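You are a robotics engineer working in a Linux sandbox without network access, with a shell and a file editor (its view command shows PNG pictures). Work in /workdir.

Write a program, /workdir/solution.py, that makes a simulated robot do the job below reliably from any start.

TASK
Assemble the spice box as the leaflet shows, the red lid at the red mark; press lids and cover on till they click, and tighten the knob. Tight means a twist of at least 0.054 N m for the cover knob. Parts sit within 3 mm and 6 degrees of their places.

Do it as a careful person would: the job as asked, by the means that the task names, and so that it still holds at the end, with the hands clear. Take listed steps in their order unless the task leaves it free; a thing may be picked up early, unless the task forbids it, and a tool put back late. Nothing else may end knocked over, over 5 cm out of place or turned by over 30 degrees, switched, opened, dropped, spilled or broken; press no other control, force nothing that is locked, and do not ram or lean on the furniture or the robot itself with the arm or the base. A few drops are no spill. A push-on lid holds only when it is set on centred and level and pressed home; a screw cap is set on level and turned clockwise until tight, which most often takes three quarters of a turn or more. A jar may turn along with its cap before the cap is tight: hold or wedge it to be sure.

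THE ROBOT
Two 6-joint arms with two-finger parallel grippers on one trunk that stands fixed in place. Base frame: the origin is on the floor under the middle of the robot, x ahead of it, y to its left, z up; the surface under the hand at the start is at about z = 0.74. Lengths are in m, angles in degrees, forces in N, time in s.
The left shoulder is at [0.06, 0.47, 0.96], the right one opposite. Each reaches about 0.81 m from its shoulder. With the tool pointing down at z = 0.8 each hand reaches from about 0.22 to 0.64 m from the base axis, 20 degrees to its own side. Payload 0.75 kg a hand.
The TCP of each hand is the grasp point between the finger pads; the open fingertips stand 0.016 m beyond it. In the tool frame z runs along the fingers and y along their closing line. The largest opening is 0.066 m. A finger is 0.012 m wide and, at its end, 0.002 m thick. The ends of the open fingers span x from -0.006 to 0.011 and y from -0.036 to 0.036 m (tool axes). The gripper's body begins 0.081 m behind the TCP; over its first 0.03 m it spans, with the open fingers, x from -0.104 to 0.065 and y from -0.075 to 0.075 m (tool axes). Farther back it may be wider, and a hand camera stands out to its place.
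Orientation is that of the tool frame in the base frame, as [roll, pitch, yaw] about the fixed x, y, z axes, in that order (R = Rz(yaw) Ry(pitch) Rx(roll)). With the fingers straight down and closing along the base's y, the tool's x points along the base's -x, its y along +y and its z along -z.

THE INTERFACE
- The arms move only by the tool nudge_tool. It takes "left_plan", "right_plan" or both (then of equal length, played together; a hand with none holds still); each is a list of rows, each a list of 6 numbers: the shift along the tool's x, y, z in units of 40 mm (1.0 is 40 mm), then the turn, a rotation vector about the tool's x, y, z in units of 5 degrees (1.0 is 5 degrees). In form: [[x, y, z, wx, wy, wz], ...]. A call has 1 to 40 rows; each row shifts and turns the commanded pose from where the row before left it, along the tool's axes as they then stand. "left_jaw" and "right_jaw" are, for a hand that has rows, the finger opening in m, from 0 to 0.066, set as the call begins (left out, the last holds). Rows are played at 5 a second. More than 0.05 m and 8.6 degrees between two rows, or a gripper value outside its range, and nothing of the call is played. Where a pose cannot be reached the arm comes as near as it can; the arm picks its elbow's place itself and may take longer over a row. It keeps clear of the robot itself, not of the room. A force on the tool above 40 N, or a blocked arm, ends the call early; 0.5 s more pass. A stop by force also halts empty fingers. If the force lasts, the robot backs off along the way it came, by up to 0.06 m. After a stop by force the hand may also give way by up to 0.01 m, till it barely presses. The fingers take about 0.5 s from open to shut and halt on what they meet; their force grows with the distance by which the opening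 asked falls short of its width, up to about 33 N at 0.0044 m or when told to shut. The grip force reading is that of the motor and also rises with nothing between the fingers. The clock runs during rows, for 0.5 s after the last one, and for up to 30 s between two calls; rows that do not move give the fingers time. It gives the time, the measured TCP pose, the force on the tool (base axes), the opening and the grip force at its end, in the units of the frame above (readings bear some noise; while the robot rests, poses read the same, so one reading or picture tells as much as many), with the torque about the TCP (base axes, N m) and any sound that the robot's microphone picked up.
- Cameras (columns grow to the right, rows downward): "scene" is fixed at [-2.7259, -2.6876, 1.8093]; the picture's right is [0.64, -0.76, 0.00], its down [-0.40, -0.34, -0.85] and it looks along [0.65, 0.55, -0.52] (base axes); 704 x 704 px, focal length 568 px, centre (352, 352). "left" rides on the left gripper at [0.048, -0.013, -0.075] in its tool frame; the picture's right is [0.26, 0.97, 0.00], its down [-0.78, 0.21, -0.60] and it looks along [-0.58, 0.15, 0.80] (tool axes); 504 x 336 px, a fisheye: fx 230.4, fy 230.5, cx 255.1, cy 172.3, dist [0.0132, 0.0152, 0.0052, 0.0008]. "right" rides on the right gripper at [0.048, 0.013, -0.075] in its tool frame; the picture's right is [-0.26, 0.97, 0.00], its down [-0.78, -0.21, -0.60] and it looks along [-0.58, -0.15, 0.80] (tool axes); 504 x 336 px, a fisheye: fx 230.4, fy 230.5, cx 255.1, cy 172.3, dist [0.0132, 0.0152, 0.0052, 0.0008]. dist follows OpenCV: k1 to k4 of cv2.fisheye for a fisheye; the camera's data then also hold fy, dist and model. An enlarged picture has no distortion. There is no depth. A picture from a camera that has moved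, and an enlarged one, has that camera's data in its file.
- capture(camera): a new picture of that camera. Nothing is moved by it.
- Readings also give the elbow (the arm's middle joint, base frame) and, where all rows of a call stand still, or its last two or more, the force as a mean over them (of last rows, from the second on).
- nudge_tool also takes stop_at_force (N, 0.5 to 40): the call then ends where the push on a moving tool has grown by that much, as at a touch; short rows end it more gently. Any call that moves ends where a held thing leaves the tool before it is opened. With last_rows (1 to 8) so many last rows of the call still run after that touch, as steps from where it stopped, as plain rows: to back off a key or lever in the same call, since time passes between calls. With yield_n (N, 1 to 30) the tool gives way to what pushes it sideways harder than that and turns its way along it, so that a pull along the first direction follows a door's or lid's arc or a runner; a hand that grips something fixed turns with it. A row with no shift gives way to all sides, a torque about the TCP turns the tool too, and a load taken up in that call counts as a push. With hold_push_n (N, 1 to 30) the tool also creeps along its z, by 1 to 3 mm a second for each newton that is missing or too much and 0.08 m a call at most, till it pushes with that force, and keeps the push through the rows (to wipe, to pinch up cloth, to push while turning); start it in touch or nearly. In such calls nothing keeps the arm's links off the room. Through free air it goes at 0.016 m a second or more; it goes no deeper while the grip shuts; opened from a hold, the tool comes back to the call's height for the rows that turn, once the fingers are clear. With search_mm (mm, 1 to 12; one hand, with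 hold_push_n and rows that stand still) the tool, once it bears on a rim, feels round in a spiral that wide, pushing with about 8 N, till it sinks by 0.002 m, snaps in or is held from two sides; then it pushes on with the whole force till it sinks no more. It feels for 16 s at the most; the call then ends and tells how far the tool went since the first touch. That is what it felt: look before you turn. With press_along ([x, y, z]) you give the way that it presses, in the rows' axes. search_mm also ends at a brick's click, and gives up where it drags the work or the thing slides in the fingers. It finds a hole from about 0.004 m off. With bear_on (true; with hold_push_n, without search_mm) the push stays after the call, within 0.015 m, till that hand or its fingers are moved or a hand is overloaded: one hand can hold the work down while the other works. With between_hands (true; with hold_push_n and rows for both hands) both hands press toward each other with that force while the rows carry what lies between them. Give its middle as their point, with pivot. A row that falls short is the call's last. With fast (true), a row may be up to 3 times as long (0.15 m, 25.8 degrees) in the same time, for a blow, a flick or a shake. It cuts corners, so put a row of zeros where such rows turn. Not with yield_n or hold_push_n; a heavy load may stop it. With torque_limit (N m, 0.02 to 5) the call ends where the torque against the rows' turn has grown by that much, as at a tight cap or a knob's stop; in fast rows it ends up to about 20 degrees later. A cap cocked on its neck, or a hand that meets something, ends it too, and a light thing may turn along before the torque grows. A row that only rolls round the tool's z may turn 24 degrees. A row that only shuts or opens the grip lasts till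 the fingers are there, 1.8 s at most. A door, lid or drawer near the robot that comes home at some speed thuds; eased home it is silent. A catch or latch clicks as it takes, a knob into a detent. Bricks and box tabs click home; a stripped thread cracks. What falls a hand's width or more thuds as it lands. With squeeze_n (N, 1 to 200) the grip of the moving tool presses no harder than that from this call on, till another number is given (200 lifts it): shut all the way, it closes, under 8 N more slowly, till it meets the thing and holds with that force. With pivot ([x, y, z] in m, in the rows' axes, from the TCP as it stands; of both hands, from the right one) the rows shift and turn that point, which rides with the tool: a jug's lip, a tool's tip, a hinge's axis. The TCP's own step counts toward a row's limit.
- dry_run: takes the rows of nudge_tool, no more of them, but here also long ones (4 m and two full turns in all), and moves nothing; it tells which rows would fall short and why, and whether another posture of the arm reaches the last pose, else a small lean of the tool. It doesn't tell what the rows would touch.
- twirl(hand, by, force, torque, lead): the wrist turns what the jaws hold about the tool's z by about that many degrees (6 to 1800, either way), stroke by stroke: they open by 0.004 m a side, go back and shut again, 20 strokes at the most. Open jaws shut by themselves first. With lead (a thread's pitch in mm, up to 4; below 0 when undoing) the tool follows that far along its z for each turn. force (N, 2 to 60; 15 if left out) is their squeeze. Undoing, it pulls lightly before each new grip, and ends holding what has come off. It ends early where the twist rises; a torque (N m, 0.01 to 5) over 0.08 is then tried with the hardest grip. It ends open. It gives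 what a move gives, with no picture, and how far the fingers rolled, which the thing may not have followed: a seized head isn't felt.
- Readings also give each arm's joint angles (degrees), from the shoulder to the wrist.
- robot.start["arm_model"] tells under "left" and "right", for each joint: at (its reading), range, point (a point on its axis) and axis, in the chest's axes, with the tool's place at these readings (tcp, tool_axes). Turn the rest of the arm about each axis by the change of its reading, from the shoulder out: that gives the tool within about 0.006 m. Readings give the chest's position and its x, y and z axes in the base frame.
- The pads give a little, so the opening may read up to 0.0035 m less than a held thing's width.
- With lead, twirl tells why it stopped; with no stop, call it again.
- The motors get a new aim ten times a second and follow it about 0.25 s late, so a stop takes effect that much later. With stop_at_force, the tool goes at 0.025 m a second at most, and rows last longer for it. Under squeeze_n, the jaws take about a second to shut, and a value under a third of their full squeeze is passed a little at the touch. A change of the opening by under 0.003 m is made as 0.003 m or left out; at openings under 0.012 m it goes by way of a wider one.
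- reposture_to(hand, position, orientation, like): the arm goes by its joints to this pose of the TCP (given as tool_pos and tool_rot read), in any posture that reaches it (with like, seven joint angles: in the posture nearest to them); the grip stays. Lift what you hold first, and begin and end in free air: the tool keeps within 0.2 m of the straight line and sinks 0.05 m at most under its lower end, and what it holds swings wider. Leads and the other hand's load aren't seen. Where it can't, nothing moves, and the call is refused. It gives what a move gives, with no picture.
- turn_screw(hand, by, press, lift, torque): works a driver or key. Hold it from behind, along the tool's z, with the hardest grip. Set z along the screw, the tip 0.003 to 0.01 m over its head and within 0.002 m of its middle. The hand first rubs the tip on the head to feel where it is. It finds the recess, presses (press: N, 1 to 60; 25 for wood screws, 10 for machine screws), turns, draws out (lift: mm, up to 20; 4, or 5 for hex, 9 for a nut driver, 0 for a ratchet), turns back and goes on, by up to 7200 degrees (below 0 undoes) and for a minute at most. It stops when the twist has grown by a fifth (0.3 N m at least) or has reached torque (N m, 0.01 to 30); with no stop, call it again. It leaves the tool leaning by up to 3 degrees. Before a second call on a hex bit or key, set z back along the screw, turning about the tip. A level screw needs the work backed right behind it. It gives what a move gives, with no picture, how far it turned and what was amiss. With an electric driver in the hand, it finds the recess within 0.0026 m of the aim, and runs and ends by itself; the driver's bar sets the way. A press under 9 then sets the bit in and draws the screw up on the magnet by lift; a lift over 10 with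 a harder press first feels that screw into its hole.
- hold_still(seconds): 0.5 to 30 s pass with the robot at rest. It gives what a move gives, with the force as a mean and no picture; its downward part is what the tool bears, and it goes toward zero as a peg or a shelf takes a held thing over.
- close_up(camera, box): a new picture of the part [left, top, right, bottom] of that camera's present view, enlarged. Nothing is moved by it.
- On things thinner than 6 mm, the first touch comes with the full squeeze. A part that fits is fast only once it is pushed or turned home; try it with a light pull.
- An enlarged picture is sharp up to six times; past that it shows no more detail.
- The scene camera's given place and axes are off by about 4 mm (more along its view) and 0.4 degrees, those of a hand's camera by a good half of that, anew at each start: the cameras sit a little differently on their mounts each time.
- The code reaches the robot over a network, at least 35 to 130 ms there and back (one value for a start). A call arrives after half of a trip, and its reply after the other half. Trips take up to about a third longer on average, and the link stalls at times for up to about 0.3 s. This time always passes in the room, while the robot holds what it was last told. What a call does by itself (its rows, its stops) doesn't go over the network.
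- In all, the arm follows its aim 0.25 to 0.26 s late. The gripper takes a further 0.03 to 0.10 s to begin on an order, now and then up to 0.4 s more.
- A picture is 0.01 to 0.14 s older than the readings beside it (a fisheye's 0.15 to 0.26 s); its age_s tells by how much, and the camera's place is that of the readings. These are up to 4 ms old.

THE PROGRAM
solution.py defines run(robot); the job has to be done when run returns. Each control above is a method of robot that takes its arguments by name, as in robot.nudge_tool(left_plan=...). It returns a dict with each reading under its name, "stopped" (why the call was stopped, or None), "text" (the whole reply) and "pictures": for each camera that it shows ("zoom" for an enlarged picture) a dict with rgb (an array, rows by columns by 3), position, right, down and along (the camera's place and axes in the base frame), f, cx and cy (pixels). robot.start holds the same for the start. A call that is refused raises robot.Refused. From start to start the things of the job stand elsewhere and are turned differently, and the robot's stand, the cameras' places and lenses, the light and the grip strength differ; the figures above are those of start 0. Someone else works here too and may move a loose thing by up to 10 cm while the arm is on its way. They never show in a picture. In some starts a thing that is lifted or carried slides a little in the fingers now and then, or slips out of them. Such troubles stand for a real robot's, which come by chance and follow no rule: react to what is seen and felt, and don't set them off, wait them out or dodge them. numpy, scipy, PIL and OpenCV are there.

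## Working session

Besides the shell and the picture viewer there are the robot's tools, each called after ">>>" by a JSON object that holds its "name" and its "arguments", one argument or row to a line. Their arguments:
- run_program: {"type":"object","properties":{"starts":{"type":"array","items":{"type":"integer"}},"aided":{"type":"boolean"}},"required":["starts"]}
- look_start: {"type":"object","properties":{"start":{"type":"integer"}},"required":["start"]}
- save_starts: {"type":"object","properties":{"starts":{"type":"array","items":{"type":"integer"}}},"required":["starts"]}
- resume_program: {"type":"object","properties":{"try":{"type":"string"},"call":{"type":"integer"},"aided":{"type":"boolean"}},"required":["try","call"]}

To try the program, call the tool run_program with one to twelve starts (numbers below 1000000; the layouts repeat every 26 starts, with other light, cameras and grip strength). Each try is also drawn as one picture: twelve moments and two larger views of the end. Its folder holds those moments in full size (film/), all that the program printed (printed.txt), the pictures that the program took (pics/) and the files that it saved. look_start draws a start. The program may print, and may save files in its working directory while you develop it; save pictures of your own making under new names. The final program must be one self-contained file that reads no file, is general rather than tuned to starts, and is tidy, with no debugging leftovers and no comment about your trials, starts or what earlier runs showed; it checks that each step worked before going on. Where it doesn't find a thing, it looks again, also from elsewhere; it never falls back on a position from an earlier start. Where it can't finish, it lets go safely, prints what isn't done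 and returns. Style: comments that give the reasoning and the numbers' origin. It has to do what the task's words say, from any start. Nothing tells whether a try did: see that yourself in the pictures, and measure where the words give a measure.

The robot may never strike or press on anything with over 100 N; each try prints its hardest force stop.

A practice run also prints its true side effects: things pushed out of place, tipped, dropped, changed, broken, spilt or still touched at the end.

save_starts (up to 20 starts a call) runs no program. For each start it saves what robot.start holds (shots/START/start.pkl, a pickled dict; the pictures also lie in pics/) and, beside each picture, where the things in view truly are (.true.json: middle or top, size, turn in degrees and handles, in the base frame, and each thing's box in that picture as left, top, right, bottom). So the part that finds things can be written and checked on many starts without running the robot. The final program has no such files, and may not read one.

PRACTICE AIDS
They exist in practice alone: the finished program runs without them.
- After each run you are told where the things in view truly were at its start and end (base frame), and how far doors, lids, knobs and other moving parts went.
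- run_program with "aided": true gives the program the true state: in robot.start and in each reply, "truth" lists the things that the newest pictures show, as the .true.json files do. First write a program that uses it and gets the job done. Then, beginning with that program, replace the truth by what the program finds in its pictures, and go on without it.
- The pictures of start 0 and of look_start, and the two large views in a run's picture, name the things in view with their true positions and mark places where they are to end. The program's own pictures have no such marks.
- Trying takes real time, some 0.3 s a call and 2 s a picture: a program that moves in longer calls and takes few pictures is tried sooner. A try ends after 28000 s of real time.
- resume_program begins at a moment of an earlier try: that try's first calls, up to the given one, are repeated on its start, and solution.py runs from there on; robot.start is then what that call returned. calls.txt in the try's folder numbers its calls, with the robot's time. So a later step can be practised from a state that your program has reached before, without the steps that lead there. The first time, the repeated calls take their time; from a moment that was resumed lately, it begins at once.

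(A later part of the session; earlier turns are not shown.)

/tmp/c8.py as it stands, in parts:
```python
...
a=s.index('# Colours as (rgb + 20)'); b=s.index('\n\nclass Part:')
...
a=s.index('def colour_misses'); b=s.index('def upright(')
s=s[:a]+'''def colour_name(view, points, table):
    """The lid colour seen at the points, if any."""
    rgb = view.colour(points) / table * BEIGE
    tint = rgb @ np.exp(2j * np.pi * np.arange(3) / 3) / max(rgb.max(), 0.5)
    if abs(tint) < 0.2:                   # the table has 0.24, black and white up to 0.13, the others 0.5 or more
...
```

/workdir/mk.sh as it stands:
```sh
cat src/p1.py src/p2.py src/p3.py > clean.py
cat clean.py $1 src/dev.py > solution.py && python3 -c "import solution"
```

View /workdir/v/a.jpg

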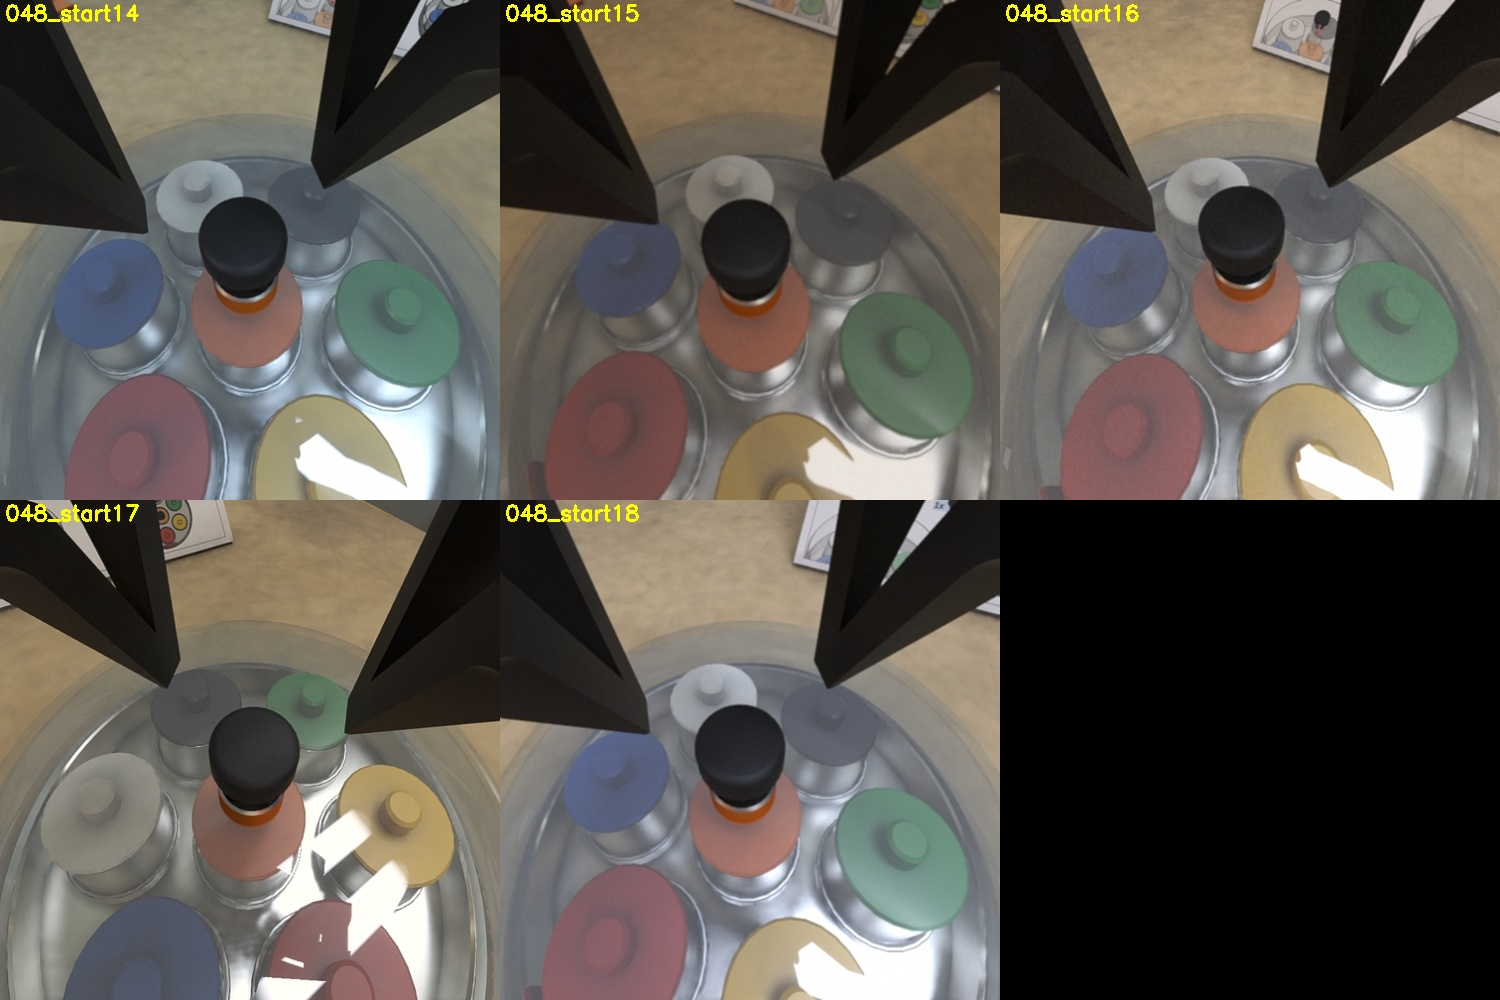

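>>> {"name": "run_program", "arguments": {
  "starts": [19,20,21,22,23],
  "aided": false
}}

```text
start 19: the program ran to its end; ended at 888 s after 519 calls; force stops 0; side effects: none; picture: runs/049_start19/film.png
truly, at the start (base frame, m): spice tin middle [0.434, -0.051, 0.756], turned -91.0 degrees; spice cup middle [0.321, 0.221, 0.762], turned 140.0 degrees; spice cup middle [0.551, 0.172, 0.762], turned 29.0 degrees; spice cup middle [0.345, 0.315, 0.762], turned -60.0 degrees; spice cup middle [0.44, 0.118, 0.762], turned -64.0 degrees; spice cup middle [0.445, 0.201, 0.762], turned -57.0 degrees; spice cup middle [0.529, 0.25, 0.762], turned -87.0 degrees; spice cup middle [0.464, 0.325, 0.762], turned 65.0 degrees; red cup lid middle [0.634, -0.148, 0.751], turned -46.0 degrees; yellow cup lid middle [0.64, 0.162, 0.751], turned 134.0 degrees; green cup lid middle [0.697, -0.347, 0.751], turned 102.0 degrees; black cup lid middle [0.653, -0.053, 0.751], turned -79.0 degrees; white cup lid middle [0.687, 0.262, 0.751], turned 176.0 degrees; blue cup lid middle [0.612, 0.028, 0.751], turned 66.0 degrees; orange cup lid middle [0.645, -0.245, 0.751], turned 4.0 degrees; clear cover middle [0.407, -0.296, 0.777], turned -88.0 degrees
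truly, at the end (base frame, m): spice tin middle [0.435, -0.061, 0.756], turned -94.0 degrees; spice cup middle [0.371, -0.057, 0.766], turned 163.0 degrees; spice cup middle [0.463, -0.118, 0.766], turned 34.0 degrees; spice cup middle [0.407, -0.003, 0.766], turned -81.0 degrees; spice cup middle [0.435, -0.061, 0.766], turned -78.0 degrees; spice cup middle [0.4, -0.115, 0.766], turned -97.0 degrees; spice cup middle [0.499, -0.065, 0.766], turned -92.0 degrees; spice cup middle [0.47, -0.007, 0.766], turned 23.0 degrees; red cup lid middle [0.371, -0.057, 0.794], turned -25.0 degrees; yellow cup lid middle [0.4, -0.115, 0.794], turned 100.0 degrees; green cup lid middle [0.463, -0.118, 0.794], turned 135.0 degrees; black cup lid middle [0.499, -0.065, 0.794], turned -93.0 degrees; white cup lid middle [0.47, -0.007, 0.794], turned 141.0 degrees; blue cup lid middle [0.407, -0.003, 0.794], turned 66.0 degrees; orange cup lid middle [0.435, -0.061, 0.794], turned 29.0 degrees; clear cover middle [0.435, -0.061, 0.798], turned -70.0 degrees
outer cup 3: the cup is not to be seen where it was
The spice box is assembled.

start 20: the program ran to its end; ended at 863 s after 476 calls; force stops 0; side effects: none; picture: runs/049_start20/film.png
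truly, at the start (base frame, m): spice tin middle [0.432, -0.054, 0.756], turned -88.0 degrees; spice cup middle [0.355, 0.13, 0.762], turned 104.0 degrees; spice cup middle [0.445, 0.223, 0.762], turned 13.0 degrees; spice cup middle [0.302, 0.285, 0.762], turned 23.0 degrees; spice cup middle [0.548, 0.258, 0.762], turned 46.0 degrees; spice cup middle [0.437, 0.124, 0.762], turned 73.0 degrees; spice cup middle [0.468, 0.306, 0.762], turned 3.0 degrees; spice cup middle [0.567, 0.181, 0.762], turned 84.0 degrees; red cup lid middle [0.625, -0.117, 0.751], turned 152.0 degrees; yellow cup lid middle [0.645, 0.115, 0.751], turned 60.0 degrees; green cup lid middle [0.693, -0.369, 0.751], turned 56.0 degrees; black cup lid middle [0.605, -0.04, 0.751], turned -90.0 degrees; white cup lid middle [0.694, 0.28, 0.751], turned 172.0 degrees; blue cup lid middle [0.632, 0.031, 0.751], turned -63.0 degrees; orange cup lid middle [0.585, -0.304, 0.751], turned 92.0 degrees; clear cover middle [0.42, -0.304, 0.777], turned -91.0 degrees
truly, at the end (base frame, m): spice tin middle [0.432, -0.056, 0.756], turned -93.0 degrees; spice cup middle [0.461, -0.113, 0.766], turned 96.0 degrees; spice cup middle [0.467, -0.002, 0.766], turned -20.0 degrees; spice cup middle [0.402, 0.0, 0.766], turned 20.0 degrees; spice cup middle [0.397, -0.109, 0.766], turned 24.0 degrees; spice cup middle [0.431, -0.056, 0.766], turned 55.0 degrees; spice cup middle [0.368, -0.054, 0.766], turned -31.0 degrees; spice cup middle [0.496, -0.059, 0.766], turned 98.0 degrees; red cup lid middle [0.368, -0.054, 0.794], turned 167.0 degrees; yellow cup lid middle [0.397, -0.109, 0.794], turned 25.0 degrees; green cup lid middle [0.461, -0.113, 0.794], turned 82.0 degrees; black cup lid middle [0.496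, -0.059, 0.794], turned -112.0 degrees; white cup lid middle [0.467, -0.002, 0.794], turned 135.0 degrees; blue cup lid middle [0.402, 0.0, 0.794], turned -115.0 degrees; orange cup lid middle [0.431, -0.056, 0.794], turned 117.0 degrees; clear cover middle [0.432, -0.056, 0.798], turned -76.0 degrees
The spice box is assembled.

start 21: the program ran to its end; ended at 552 s after 341 calls; force stops 0; side effects: sp cup3 is still touched; picture: runs/049_start21/film.png
truly, at the start (base frame, m): spice tin middle [0.407, -0.043, 0.756], turned -169.0 degrees; spice cup middle [0.528, 0.132, 0.762], turned 26.0 degrees; spice cup middle [0.306, 0.189, 0.762], turned 156.0 degrees; spice cup middle [0.596, 0.296, 0.762], turned -106.0 degrees; spice cup middle [0.361, 0.277, 0.762], turned 41.0 degrees; spice cup middle [0.442, 0.127, 0.762], turned -84.0 degrees; spice cup middle [0.471, 0.293, 0.762], turned -82.0 degrees; spice cup middle [0.583, 0.22, 0.762], turned -88.0 degrees; red cup lid middle [0.584, -0.128, 0.751], turned -88.0 degrees; green cup lid middle [0.676, -0.329, 0.751], turned -14.0 degrees; black cup lid middle [0.583, -0.051, 0.751], turned -80.0 degrees; white cup lid middle [0.71, 0.257, 0.751], turned 64.0 degrees; blue cup lid middle [0.619, 0.039, 0.751], turned -167.0 degrees; orange cup lid middle [0.579, -0.234, 0.751], turned -101.0 degrees; clear cover middle [0.408, -0.3, 0.777], turned 83.0 degrees; drum handle middle [0.445, 0.47, 0.778], turned -90.0 degrees
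truly, at the end (base frame, m): spice tin middle [0.409, -0.048, 0.756], turned -168.0 degrees; spice cup middle [0.422, -0.111, 0.766], turned 5.0 degrees; spice cup middle [0.348, -0.027, 0.766], turned 145.0 degrees; spice cup middle [0.453, -0.007, 0.776], turned -173.0 degrees; spice cup middle [0.395, 0.015, 0.766], turned 20.0 degrees; spice cup middle [0.409, -0.048, 0.766], turned -97.0 degrees; spice cup middle [0.361, -0.09, 0.766], turned -99.0 degrees; spice cup middle [0.47, -0.068, 0.766], turned -133.0 degrees; red cup lid middle [0.584, -0.128, 0.751], turned -88.0 degrees; yellow cup lid middle [0.63, 0.138, 0.751], turned -105.0 degrees; green cup lid middle [0.361, -0.09, 0.794], turned 24.0 degrees; black cup lid middle [0.422, -0.111, 0.794], turned -63.0 degrees; white cup lid middle [0.47, -0.068, 0.794], turned 29.0 degrees; blue cup lid middle [0.472, 0.012, 0.791], turned 164.0 degrees; orange cup lid middle [0.409, -0.048, 0.794], turned -74.0 degrees; clear cover middle [0.408, -0.3, 0.777], turned 83.0 degrees
the blue lid: a move was refused: row 1 steps farther than a row can; nothing moved
the blue lid: a move was refused: row 1 steps farther than a row can; nothing moved
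the blue lid: a move was refused: row 1 steps farther than a row can; nothing moved
the blue lid: a move was refused: row 1 steps farther than a row can; nothing moved
the blue lid: a move was refused: row 1 steps farther than a row can; nothing moved
the blue lid: a move was refused: row 1 steps farther than a row can; nothing moved
withdrawing: a move was refused: row 1 steps farther than a row can; nothing moved
withdrawing: a move was refused: row 1 steps farther than a row can; nothing moved
withdrawing: a move was refused: row 1 steps farther than a row can; nothing moved
withdrawing: a move was refused: row 1 steps farther than a row can; nothing moved
Not done: the blue lid, the yellow lid, the red lid, the cover, the knob, tightening the knob.

start 22: the program ran to its end; ended at 880 s after 470 calls; force stops 0; side effects: none; picture: runs/049_start22/film.png
truly, at the start (base frame, m): spice tin middle [0.421, -0.05, 0.756], turned -97.0 degrees; spice cup middle [0.34, 0.145, 0.762], turned -64.0 degrees; spice cup middle [0.362, 0.222, 0.762], turned -172.0 degrees; spice cup middle [0.32, 0.324, 0.762], turned -166.0 degrees; spice cup middle [0.486, 0.133, 0.762], turned 68.0 degrees; spice cup middle [0.583, 0.321, 0.762], turned 9.0 degrees; spice cup middle [0.476, 0.247, 0.762], turned -83.0 degrees; spice cup middle [0.734, 0.243, 0.762], turned 117.0 degrees; red cup lid middle [0.606, -0.123, 0.751], turned -96.0 degrees; yellow cup lid middle [0.582, 0.123, 0.751], turned 180.0 degrees; green cup lid middle [0.622, -0.328, 0.751], turned -92.0 degrees; black cup lid middle [0.605, -0.04, 0.751], turned -94.0 degrees; blue cup lid middle [0.589, 0.033, 0.751], turned -87.0 degrees; orange cup lid middle [0.61, -0.192,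 0.751], turned -91.0 degrees; clear cover middle [0.44, -0.295, 0.777], turned 92.0 degrees; cover knob middle [0.721, -0.324, 0.753], turned -153.0 degrees
truly, at the end (base frame, m): spice tin middle [0.419, -0.052, 0.756], turned -100.0 degrees; spice cup middle [0.44, -0.112, 0.766], turned -70.0 degrees; spice cup middle [0.459, -0.003, 0.766], turned 165.0 degrees; spice cup middle [0.355, -0.04, 0.766], turned 139.0 degrees; spice cup middle [0.418, -0.051, 0.766], turned 47.0 degrees; spice cup middle [0.481, -0.063, 0.766], turned -38.0 degrees; spice cup middle [0.377, -0.101, 0.766], turned -97.0 degrees; spice cup middle [0.396, 0.008, 0.766], turned 48.0 degrees; red cup lid middle [0.355, -0.04, 0.794], turned -76.0 degrees; yellow cup lid middle [0.377, -0.101, 0.794], turned 150.0 degrees; green cup lid middle [0.44, -0.112, 0.794], turned -65.0 degrees; black cup lid middle [0.481, -0.063, 0.794], turned -110.0 degrees; white cup lid middle [0.459, -0.003, 0.794], turned -115.0 degrees; blue cup lid middle [0.396, 0.008, 0.794], turned -108.0 degrees; orange cup lid middle [0.418, -0.051, 0.794], turned -73.0 degrees; clear cover middle [0.419, -0.052, 0.798], turned 113.0 degrees
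The spice box is assembled.

start 23: the program ran to its end; ended at 869 s after 475 calls; force stops 0; side effects: none; picture: runs/049_start23/film.png
truly, at the start (base frame, m): spice tin middle [0.432, -0.038, 0.756], turned -86.0 degrees; spice cup middle [0.612, 0.128, 0.762], turned -91.0 degrees; spice cup middle [0.298, 0.209, 0.762], turned -57.0 degrees; spice cup middle [0.307, 0.297, 0.762], turned 19.0 degrees; spice cup middle [0.44, 0.142, 0.762], turned -143.0 degrees; spice cup middle [0.398, 0.285, 0.762], turned -70.0 degrees; spice cup middle [0.48, 0.29, 0.762], turned -63.0 degrees; spice cup middle [0.599, 0.292, 0.762], turned -146.0 degrees; red cup lid middle [0.6, -0.118, 0.751], turned -87.0 degrees; yellow cup lid middle [0.53, 0.136, 0.751], turned 55.0 degrees; green cup lid middle [0.758, -0.253, 0.751], turned 68.0 degrees; black cup lid middle [0.588, -0.031, 0.751], turned -86.0 degrees; white cup lid middle [0.605, 0.2, 0.751], turned -90.0 degrees; blue cup lid middle [0.606, 0.057, 0.751], turned -93.0 degrees; orange cup lid middle [0.58, -0.233, 0.751], turned 137.0 degrees; clear cover middle [0.407, -0.292, 0.777], turned -89.0 degrees
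truly, at the end (base frame, m): spice tin middle [0.429, -0.041, 0.756], turned -93.0 degrees; spice cup middle [0.458, -0.098, 0.766], turned -120.0 degrees; spice cup middle [0.463, 0.012, 0.766], turned -86.0 degrees; spice cup middle [0.4, 0.016, 0.766], turned -6.0 degrees; spice cup middle [0.428, -0.041, 0.766], turned -164.0 degrees; spice cup middle [0.393, -0.095, 0.766], turned -77.0 degrees; spice cup middle [0.492, -0.045, 0.766], turned -76.0 degrees; spice cup middle [0.364, -0.037, 0.766], turned 175.0 degrees; red cup lid middle [0.364, -0.037, 0.794], turned -74.0 degrees; yellow cup lid middle [0.393, -0.095, 0.794], turned 24.0 degrees; green cup lid middle [0.458, -0.098, 0.794], turned 118.0 degrees; black cup lid middle [0.492, -0.045, 0.794], turned -64.0 degrees; white cup lid middle [0.463, 0.012, 0.794], turned -114.0 degrees; blue cup lid middle [0.4, 0.016, 0.794], turned -106.0 degrees; orange cup lid middle [0.428, -0.041, 0.794], turned 153.0 degrees; clear cover middle [0.429, -0.041, 0.798], turned -74.0 degrees
The spice box is assembled.
```

```bash
cd /workdir && tail -50 runs/049_start21/calls.txt | cut -c1-200; ls runs/049_start21/pics/*.png | tail -12; cat src/dev.py
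```

```text
282 459.7 s nudge_tool
283 459.8 s close_up
284 462.4 s nudge_tool
285 462.5 s close_up
286 465.1 s nudge_tool
287 467.1 s nudge_tool
288 469.1 s nudge_tool
289 472.1 s nudge_tool
290 474.1 s nudge_tool
291 476.1 s nudge_tool
292 476.2 s close_up
293 480.9 s nudge_tool
294 481.0 s close_up
295 483.5 s nudge_tool
296 483.6 s close_up
297 485.7 s nudge_tool
298 487.3 s nudge_tool
299 488.9 s nudge_tool
300 489.0 s close_up
301 492.9 s nudge_tool
302 493.0 s close_up
303 495.6 s nudge_tool
304 495.7 s close_up
305 498.6 s nudge_tool
306 500.8 s nudge_tool
307 503.2 s nudge_tool
308 504.8 s nudge_tool
309 506.8 s nudge_tool
310 506.9 s close_up
311 512.6 s nudge_tool
312 518.6 s nudge_tool
313 518.7 s close_up
314 521.3 s nudge_tool
315 521.3 s close_up
316 523.4 s nudge_tool
317 525.0 s nudge_tool
318 526.6 s nudge_tool
319 526.7 s close_up
320 530.2 s nudge_tool
321 530.3 s close_up
322 533.0 s nudge_tool
323 533.1 s close_up
324 536.1 s nudge_tool
325 536.2 s close_up
326 539.2 s nudge_tool
327 541.6 s nudge_tool
328 544.0 s nudge_tool
329 546.4 s nudge_tool
330 548.8 s nudge_tool
331 551.5 s nudge_tool
runs/049_start21/pics/337_zoom.png
runs/049_start21/pics/339_zoom.png
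runs/049_start21/pics/344_zoom.png
runs/049_start21/pics/346_zoom.png
runs/049_start21/pics/348_zoom.png
runs/049_start21/pics/354_zoom.png
runs/049_start21/pics/358_zoom.png
runs/049_start21/pics/360_zoom.png
runs/049_start21/pics/364_zoom.png
runs/049_start21/pics/366_zoom.png
runs/049_start21/pics/368_zoom.png
runs/049_start21/pics/370_zoom.png


# ---- development wrapper: logs every call ----
import pickle as _pk, re as _re, sys as _sys, traceback as _tb, time as _time
np.set_printoptions(suppress=True, linewidth=170, precision=1, floatmode='fixed')
_S = dict(n=0, shot=0, truth={}, log=[], job=None)
class _Log:
    def __init__(s, robot):
        s._r = robot; s.start = robot.start; s.Refused = robot.Refused
        s._add('start', {}, robot.start)
    def _add(s, name, k, r):
        d = {a: b for a, b in r.items() if a != 'pictures'}
        d['pictures'] = {c: {a: b for a, b in p.items() if a != 'rgb'} for c, p in r.get('pictures', {}).items()}
        for c, p in r.get('pictures', {}).items():
            if c != 'scene' and name != 'nudge_tool':
                d['pictures'][c]['png'] = cv2.imencode('.jpg', p['rgb'][:, :, ::-1], [1, 97])[1]
                p['n'] = _S['n']
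        if 'truth' in r: _S['truth'] = r['truth']
        _S['log'].append((name, k, d))
    def __getattr__(s, name):
        f = getattr(s._r, name)
        def g(**k):
            r = f(**k); _S['n'] += 1
            s._add(name, k, r)
            ex = [l for l in r['text'].split('\n') if not _re.match(r'(clock|left_|right_|chest|\w+ joints allow|[\d.]+ times|picture)', l) and l.strip()]
            ex = [l.replace('; the commanded pose is now the measured one', '') for l in ex if l != 'taken' and not l.startswith('stops so far')]
            if ex: print('   #%d' % _S['n'], ' / '.join(ex)[:300])
            return r
        return g
_fit = fit
_FITS = []
def fit(view, part, shift, lean, others=(), axes=EYE, starts=24):
    f = _fit(view, part, shift, lean, others, axes, starts)
    t = ''
    T = [o for o in _S['truth'] if o['name'].endswith(part.kind.name)]
    if T:
        o = min(T, key=lambda o: apart(np.array(o['centre']), f.X))
        t = 'T%s' % ((f.X - [*o['centre'][:2], o['foot_top_z'][0]]) * 1000).round().astype(int) + (' tilt%d' % o['tilt'] if o['tilt'] else '')
    print('    #%d fit %s %.2f v%.1f d%s lean%s %s' % (view.picture.get('n', 0), part.colour or part.kind.name, f.score, f.shown, (f.X - part.X) * 1000, np.degrees(f.R[:2, 2]), t))
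    _FITS.append((view.picture.get('n', 0), view.R, view.t, f.kind.name, f.X, f.R, f.solids, f.score, part.X, part.R, shift, lean, axes, [(o.X, o.R, o.solids) for o in others]))
    return f
def _wrap(cls, name, before=None, after=None):
    f = getattr(cls, name)
    def g(self, *a, **k):
        if before: print(before(self, *a, **k))
        r = f(self, *a, **k)
        if after: print(after(self, r, *a, **k))
        return r
    setattr(cls, name, g)
def _tt(arm, R, X): return '%.0f/%.0f' % (np.degrees(np.arcsin(R[2, 0]) * -1), (bearing(-R[:, 0]) - bearing(X - arm.shoulder) + 180) % 360 - 180)
_wrap(Arm, 'check_camera', after=lambda s, r: ' camera %s %s %.2f' % (s.name, (s.camera_t - s.wide.t) * 1000, s.camera_score))
_wrap(Job, 'calibrate', after=lambda s, r: 'CAL ' + ' '.join('%s %s %s' % (a.name, np.degrees(a.errors), a.offset * 1000) for a in s.arms) + ' tin %s %.1f' % (s.tin.X * 1000, bearing(s.tin.R[:, 0])))
_colour_name = colour_name
def colour_name(view, points, table):
    print('    fit colour %s %s %s' % (_colour_name(view, points, table), np.nan_to_num(view.colour(points) / table * BEIGE * 100).astype(int), (points.mean(0)[:2] * 1000).round().astype(int)))
    return _colour_name(view, points, table)
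_wrap(Job, 'scan', before=lambda s: '  scan #%d %s' % (_S['n'], s.arm.name))
_wrap(Job, 'survey', before=lambda s: 'SURVEY #%d' % _S['n'], after=lambda s, r: 'SURVEYED #%d missing %s' % (_S['n'], [(k.name, c) for k, c in s.missing()]))
_wrap(Job, 'fetch', before=lambda s, m: 'PLAN #%d %s %s %s c%.1f %s %s' % (_S['n'], m.part.colour or m.part.kind.name, (m.part.X[:2] * 1000).round().astype(int), m.arm.name, m.cost, _tt(m.arm, m.take, m.part.X), '' if m.spot is None else 'RELAY %s' % (m.spot * 1000)))
_wrap(Job, 'pick', after=lambda s, r, *a: '  picked w%.1f held %s' % (s.arm.width * 1000, s.arm.held.X * 1000))
_wrap(Job, 'offset', after=lambda s, r, *a: '  offset %s' % (r * 1000))
_wrap(Job, 'check_last', after=lambda s, r, *a: '  h%.1f' % (r * 1000))
_wrap(Arm, 'sink', after=lambda s, r, p, R, push=0, **k: '  sink push %s err %s F%s' % (push, (s.p - p) * 1000, np.array(r[s.name + '_force'])))
_wrap(Job, 'stroke', after=lambda s, r, h, *a: '  stroke h%.1f %s J6 %.0f w%.1f M%.2f d%s' % ((h - KNOB_HOME) * 1000, r, np.degrees(s.arm.q[5]), s.arm.width * 1000, _S['log'][-1][2][s.arm.name + '_wrist_torque'][2], (s.arm.p - s.tin.point((h + .0274) * UP)) * 1000))
_wrap(Arm, 'approach', after=lambda s, r, p, R, gain: '  app %s trim %s q %s way %s' % ((s.p - p) * 1000, (np.degrees(s.trim) * 100).round().astype(int), np.degrees(s.q).round().astype(int), s.way.astype(int)[1:3]))
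class _Pk(_pk.Pickler):
    def persistent_id(s, o):
        if isinstance(o, _Log): return 'robot'
        if isinstance(o, Kind): return 'OVERTURNED_LID' if o is OVERTURNED_LID else o.name.upper()
        for c in (Job, Arm, View, Part):
            if o is c: return c.__name__
_steps = Job.steps
def _st(self):
    r = _steps(self)
    with open('state_%d.pkl' % _S['n'], 'wb') as f: _Pk(f).dump(('', self))
    if r: print('STEP #%d %s' % (_S['n'], r[0][0]))
    return r
Job.steps = _st
def _pose(p): return '%s %s axis %s %.2f' % (p.colour or p.kind.name, (p.hull().mean(0) * 1000).round().astype(int), (p.R[:, 2] * 100).round().astype(int), p.score)
def _sb(s, p):
    with open('state_%d.pkl' % _S['n'], 'wb') as f: _Pk(f).dump(('', s))
    return 'STANDUP #%d %s' % (_S['n'], _pose(p))
_wrap(Job, 'stand_up', before=_sb)
_wrap(Job, 'set_down', before=lambda s, X, R: '  set_down %s %s %s lean %.0f' % (s.arm.name, X * 1000, _tt(s.arm, R, X), np.degrees(np.arccos(min(1, (R @ s.arm.held.R)[2, 2])))))
def _sf(s, r, X, turn, g=()):
    with open('seek_%d.pkl' % (_S['n'] - 2), 'wb') as f: _Pk(f).dump((X, s))
    return '  seek #%d %s/%d: %.2f %s' % (_S['n'] - 2, (X[:2] * 1000).round().astype(int), turn, r[1], _pose(r[0]) if r[1] > .4 else '')
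_wrap(Job, 'search', after=_sf)
def _ff(s):
    with open('state_%d.pkl' % _S['n'], 'wb') as f: _Pk(f).dump(('', s))
    return 'FINDFALLEN #%d' % _S['n']
_wrap(Job, 'find_fallen', before=_ff)
_wrap(Job, 'dropped_in', after=lambda s, r: 'DROPPEDIN #%d %s' % (_S['n'], r))
_credit = Job.credit
def _cr(s, view, part, table):
    c = _credit(s, view, part, table)
    if c > 0.35: print('    fit credit %.2f %s' % (c, _pose(part)))
    return c
Job.credit = _cr
def _load(robot, path):
    class U(_pk.Unpickler):
        def persistent_load(s, k): return robot if k == 'robot' else globals()[k]
    X, job = U(open('/workdir/runs/' + path, 'rb')).load()
    job._X = X
    job.tight = getattr(job, 'tight', False); job.goal = getattr(job, 'goal', None); job.search_turns = getattr(job, 'search_turns', cycle((0, -40, -20)))
    for p in job.things(): p.fallen = getattr(p, 'fallen', False)
    return job
def _state(robot, path, n):
    _S['n'] = n; _S['log'] += [_S['log'][0]] * n
    return _load(robot, '%s/state_%d.pkl' % (path, n))
_run = run
def run(robot):
    L = _Log(robot)
    out = _sys.stdout; _sys.stdout = open('out.txt', 'w')
    t0 = _time.process_time()
    try: _run(L)
    except Exception: _tb.print_exc(file=_sys.stdout)
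    finally:
        print('calls', _S['n'], 'cpu %.0f' % (_time.process_time() - t0))
        _sys.stdout.close(); _sys.stdout = out
        _pk.dump(_S['log'], open('log.pkl', 'wb')); _pk.dump(_FITS, open('fits.pkl', 'wb'))
        print(''.join(l for l in open('out.txt') if l[0].islower() or l.startswith(('The', 'Not', 'Trace')))[-700:])
```

View /workdir/runs/049_start21/film.png

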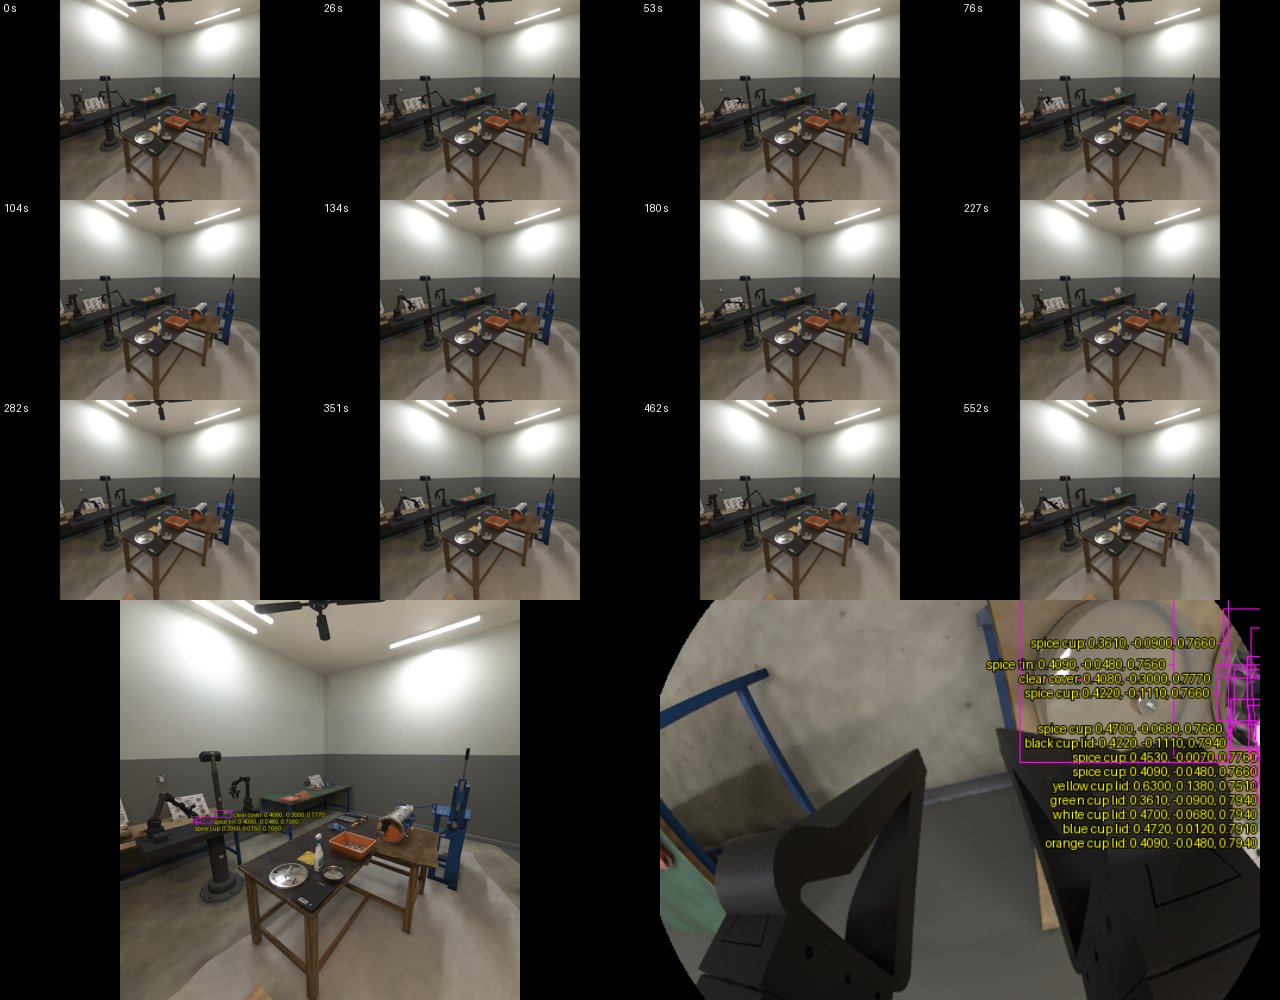

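```bash
cd /workdir && python3 - <<'EOF'
import glob,cv2,numpy as np
fs=sorted(glob.glob('runs/049_start21/pics/*_zoom.png'))[-6:]
tiles=[]
for f in fs:
    im=cv2.resize(cv2.imread(f),(500,500))[::-1,::-1].copy(); cv2.putText(im,f[-12:],(5,20),0,0.7,(0,255,255),2); tiles.append(im)
cv2.imwrite('v/a.jpg',np.vstack([np.hstack(tiles[i:i+3]) for i in range(0,6,3)]))
EOF
sh mk.sh
```

```text
(no output)
```

View /workdir/v/a.jpg

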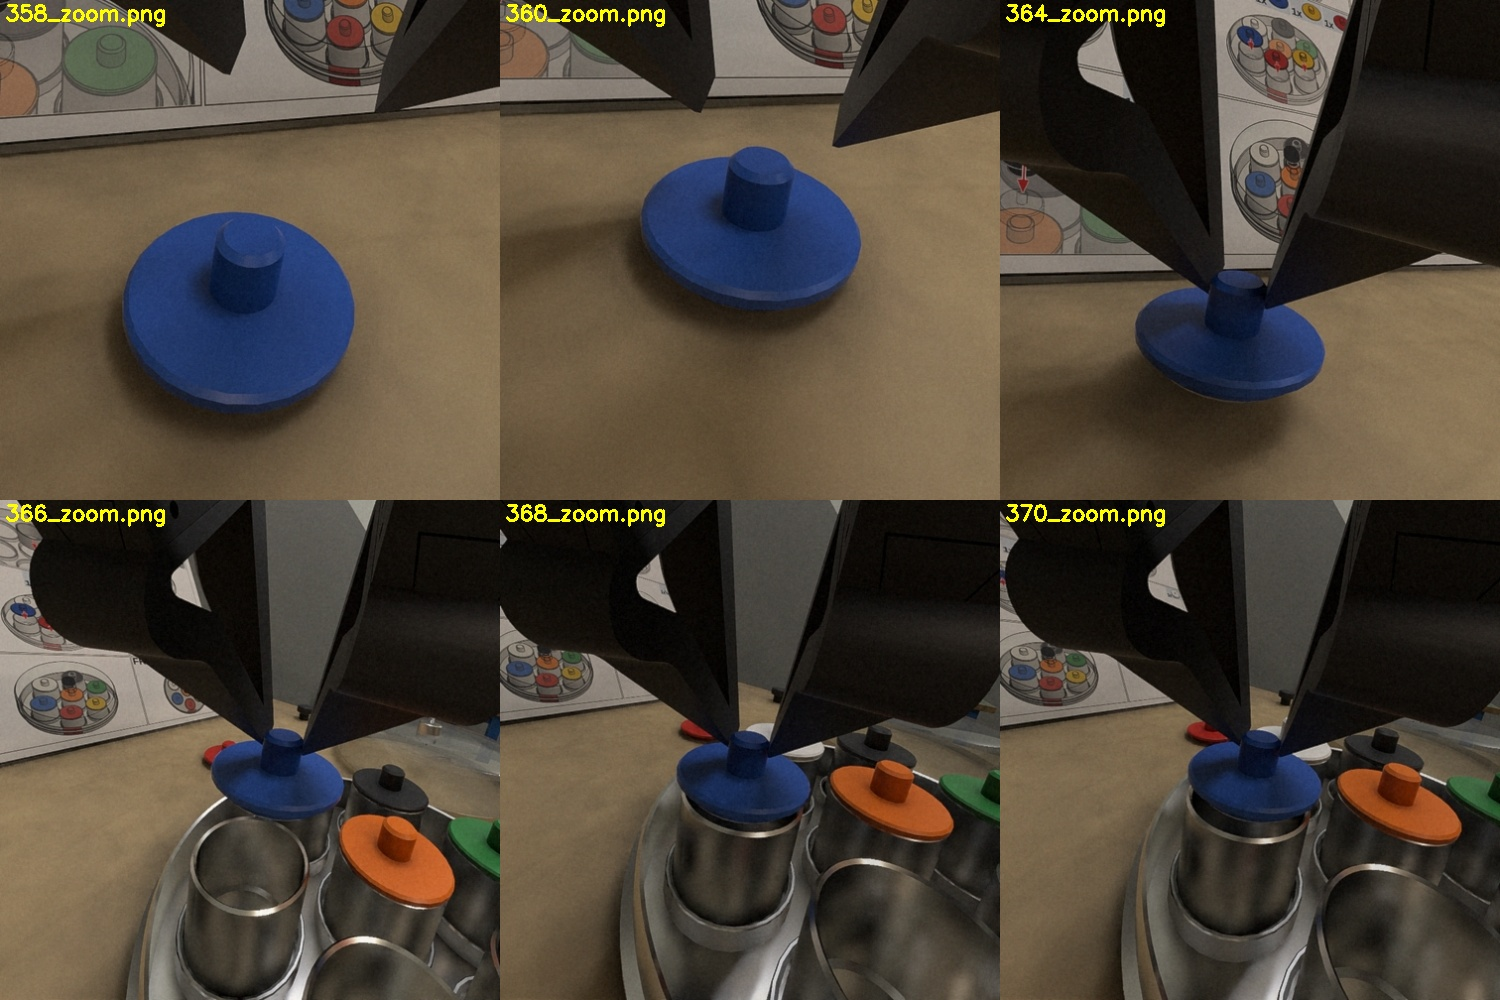

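>>> {"name": "run_program", "arguments": {
  "starts": [21,47,73],
  "aided": true
}}

```text
start 21: the program ran to its end; ended at 878 s after 485 calls; force stops 0; side effects: none; picture: runs/050_start21/film.png
truly, at the start (base frame, m): spice tin middle [0.407, -0.043, 0.756], turned -169.0 degrees; spice cup middle [0.528, 0.132, 0.762], turned 26.0 degrees; spice cup middle [0.306, 0.189, 0.762], turned 156.0 degrees; spice cup middle [0.596, 0.296, 0.762], turned -106.0 degrees; spice cup middle [0.361, 0.277, 0.762], turned 41.0 degrees; spice cup middle [0.442, 0.127, 0.762], turned -84.0 degrees; spice cup middle [0.471, 0.293, 0.762], turned -82.0 degrees; spice cup middle [0.583, 0.22, 0.762], turned -88.0 degrees; red cup lid middle [0.584, -0.128, 0.751], turned -88.0 degrees; green cup lid middle [0.676, -0.329, 0.751], turned -14.0 degrees; black cup lid middle [0.583, -0.051, 0.751], turned -80.0 degrees; white cup lid middle [0.71, 0.257, 0.751], turned 64.0 degrees; blue cup lid middle [0.619, 0.039, 0.751], turned -167.0 degrees; orange cup lid middle [0.579, -0.234, 0.751], turned -101.0 degrees; clear cover middle [0.408, -0.3, 0.777], turned 83.0 degrees; drum handle middle [0.445, 0.47, 0.778], turned -90.0 degrees
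truly, at the end (base frame, m): spice tin middle [0.404, -0.045, 0.756], turned -173.0 degrees; spice cup middle [0.411, -0.108, 0.766], turned 1.0 degrees; spice cup middle [0.344, -0.02, 0.766], turned 140.0 degrees; spice cup middle [0.454, -0.005, 0.766], turned -169.0 degrees; spice cup middle [0.395, 0.02, 0.766], turned -3.0 degrees; spice cup middle [0.403, -0.044, 0.766], turned -103.0 degrees; spice cup middle [0.352, -0.083, 0.766], turned -104.0 degrees; spice cup middle [0.463, -0.07, 0.766], turned -130.0 degrees; red cup lid middle [0.395, 0.02, 0.794], turned -70.0 degrees; yellow cup lid middle [0.344, -0.02, 0.794], turned -138.0 degrees; green cup lid middle [0.352, -0.083, 0.794], turned 19.0 degrees; black cup lid middle [0.411, -0.108, 0.794], turned -67.0 degrees; white cup lid middle [0.463, -0.07, 0.794], turned 25.0 degrees; blue cup lid middle [0.454, -0.005, 0.794], turned 157.0 degrees; orange cup lid middle [0.403, -0.044, 0.794], turned -78.0 degrees; clear cover middle [0.404, -0.045, 0.798], turned 103.0 degrees
The spice box is assembled.
calls 485 cpu 70

start 47: the program ran to its end; ended at 938 s after 558 calls; force stops 0; side effects: none; picture: runs/050_start47/film.png
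truly, at the start (base frame, m): spice tin middle [0.407, -0.043, 0.756], turned -169.0 degrees; spice cup middle [0.528, 0.132, 0.762], turned 26.0 degrees; spice cup middle [0.306, 0.189, 0.762], turned 156.0 degrees; spice cup middle [0.596, 0.296, 0.762], turned -106.0 degrees; spice cup middle [0.361, 0.277, 0.762], turned 41.0 degrees; spice cup middle [0.442, 0.127, 0.762], turned -84.0 degrees; spice cup middle [0.471, 0.293, 0.762], turned -82.0 degrees; spice cup middle [0.583, 0.22, 0.762], turned -88.0 degrees; red cup lid middle [0.584, -0.128, 0.751], turned -88.0 degrees; yellow cup lid middle [0.63, 0.138, 0.751], turned -105.0 degrees; green cup lid middle [0.676, -0.329, 0.751], turned -14.0 degrees; black cup lid middle [0.583, -0.051, 0.751], turned -80.0 degrees; white cup lid middle [0.71, 0.257, 0.751], turned 64.0 degrees; blue cup lid middle [0.619, 0.039, 0.751], turned -167.0 degrees; orange cup lid middle [0.579, -0.234, 0.751], turned -101.0 degrees; clear cover middle [0.408, -0.3, 0.777], turned 83.0 degrees
truly, at the end (base frame, m): spice tin middle [0.403, -0.042, 0.756], turned -170.0 degrees; spice cup middle [0.414, -0.105, 0.766], turned 3.0 degrees; spice cup middle [0.343, -0.021, 0.766], turned 145.0 degrees; spice cup middle [0.452, -0.001, 0.766], turned -168.0 degrees; spice cup middle [0.392, 0.021, 0.766], turned 31.0 degrees; spice cup middle [0.403, -0.042, 0.766], turned -99.0 degrees; spice cup middle [0.354, -0.084, 0.766], turned -101.0 degrees; spice cup middle [0.464, -0.064, 0.766], turned -125.0 degrees; red cup lid middle [0.392, 0.021, 0.794], turned -69.0 degrees; yellow cup lid middle [0.343, -0.021, 0.794], turned -135.0 degrees; green cup lid middle [0.354, -0.084, 0.794], turned 22.0 degrees; black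 cup lid middle [0.414, -0.105, 0.794], turned -95.0 degrees; white cup lid middle [0.464, -0.064, 0.794], turned 28.0 degrees; blue cup lid middle [0.452, -0.001, 0.794], turned 160.0 degrees; orange cup lid middle [0.403, -0.042, 0.794], turned -75.0 degrees; clear cover middle [0.403, -0.042, 0.798], turned 106.0 degrees
outer cup 6: the cup left the fingers
The spice box is assembled.
calls 558 cpu 82

start 73: the program ran to its end; ended at 891 s after 501 calls; force stops 0; side effects: none; picture: runs/050_start73/film.png
truly, at the start (base frame, m): spice tin middle [0.407, -0.043, 0.756], turned -169.0 degrees; spice cup middle [0.528, 0.131, 0.762], turned 26.0 degrees; spice cup middle [0.306, 0.189, 0.762], turned 156.0 degrees; spice cup middle [0.596, 0.295, 0.762], turned -106.0 degrees; spice cup middle [0.361, 0.277, 0.762], turned 41.0 degrees; spice cup middle [0.442, 0.127, 0.762], turned -84.0 degrees; spice cup middle [0.471, 0.292, 0.762], turned -82.0 degrees; spice cup middle [0.583, 0.22, 0.762], turned -88.0 degrees; red cup lid middle [0.584, -0.128, 0.751], turned -88.0 degrees; green cup lid middle [0.676, -0.329, 0.751], turned -14.0 degrees; black cup lid middle [0.583, -0.051, 0.751], turned -80.0 degrees; white cup lid middle [0.71, 0.256, 0.751], turned 64.0 degrees; blue cup lid middle [0.619, 0.039, 0.751], turned -167.0 degrees; orange cup lid middle [0.579, -0.234, 0.751], turned -101.0 degrees; clear cover middle [0.408, -0.3, 0.777], turned 83.0 degrees; cover knob middle [0.608, -0.353, 0.753], turned 85.0 degrees
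truly, at the end (base frame, m): spice tin middle [0.405, -0.042, 0.756], turned -175.0 degrees; spice cup middle [0.41, -0.106, 0.766], turned -2.0 degrees; spice cup middle [0.457, -0.005, 0.766], turned 120.0 degrees; spice cup middle [0.399, 0.021, 0.766], turned -168.0 degrees; spice cup middle [0.347, -0.016, 0.766], turned 10.0 degrees; spice cup middle [0.404, -0.042, 0.766], turned -105.0 degrees; spice cup middle [0.353, -0.079, 0.766], turned -105.0 degrees; spice cup middle [0.462, -0.068, 0.766], turned -138.0 degrees; red cup lid middle [0.399, 0.021, 0.794], turned -72.0 degrees; yellow cup lid middle [0.347, -0.016, 0.794], turned -139.0 degrees; green cup lid middle [0.353, -0.079, 0.794], turned -29.0 degrees; black cup lid middle [0.41, -0.106, 0.794], turned -69.0 degrees; white cup lid middle [0.462, -0.068, 0.794], turned 23.0 degrees; blue cup lid middle [0.457, -0.005, 0.794], turned 156.0 degrees; orange cup lid middle [0.404, -0.042, 0.794], turned -80.0 degrees; clear cover middle [0.405, -0.042, 0.798], turned 101.0 degrees
the green lid: the lid is not to be seen where it was
The spice box is assembled.
calls 501 cpu 78
```

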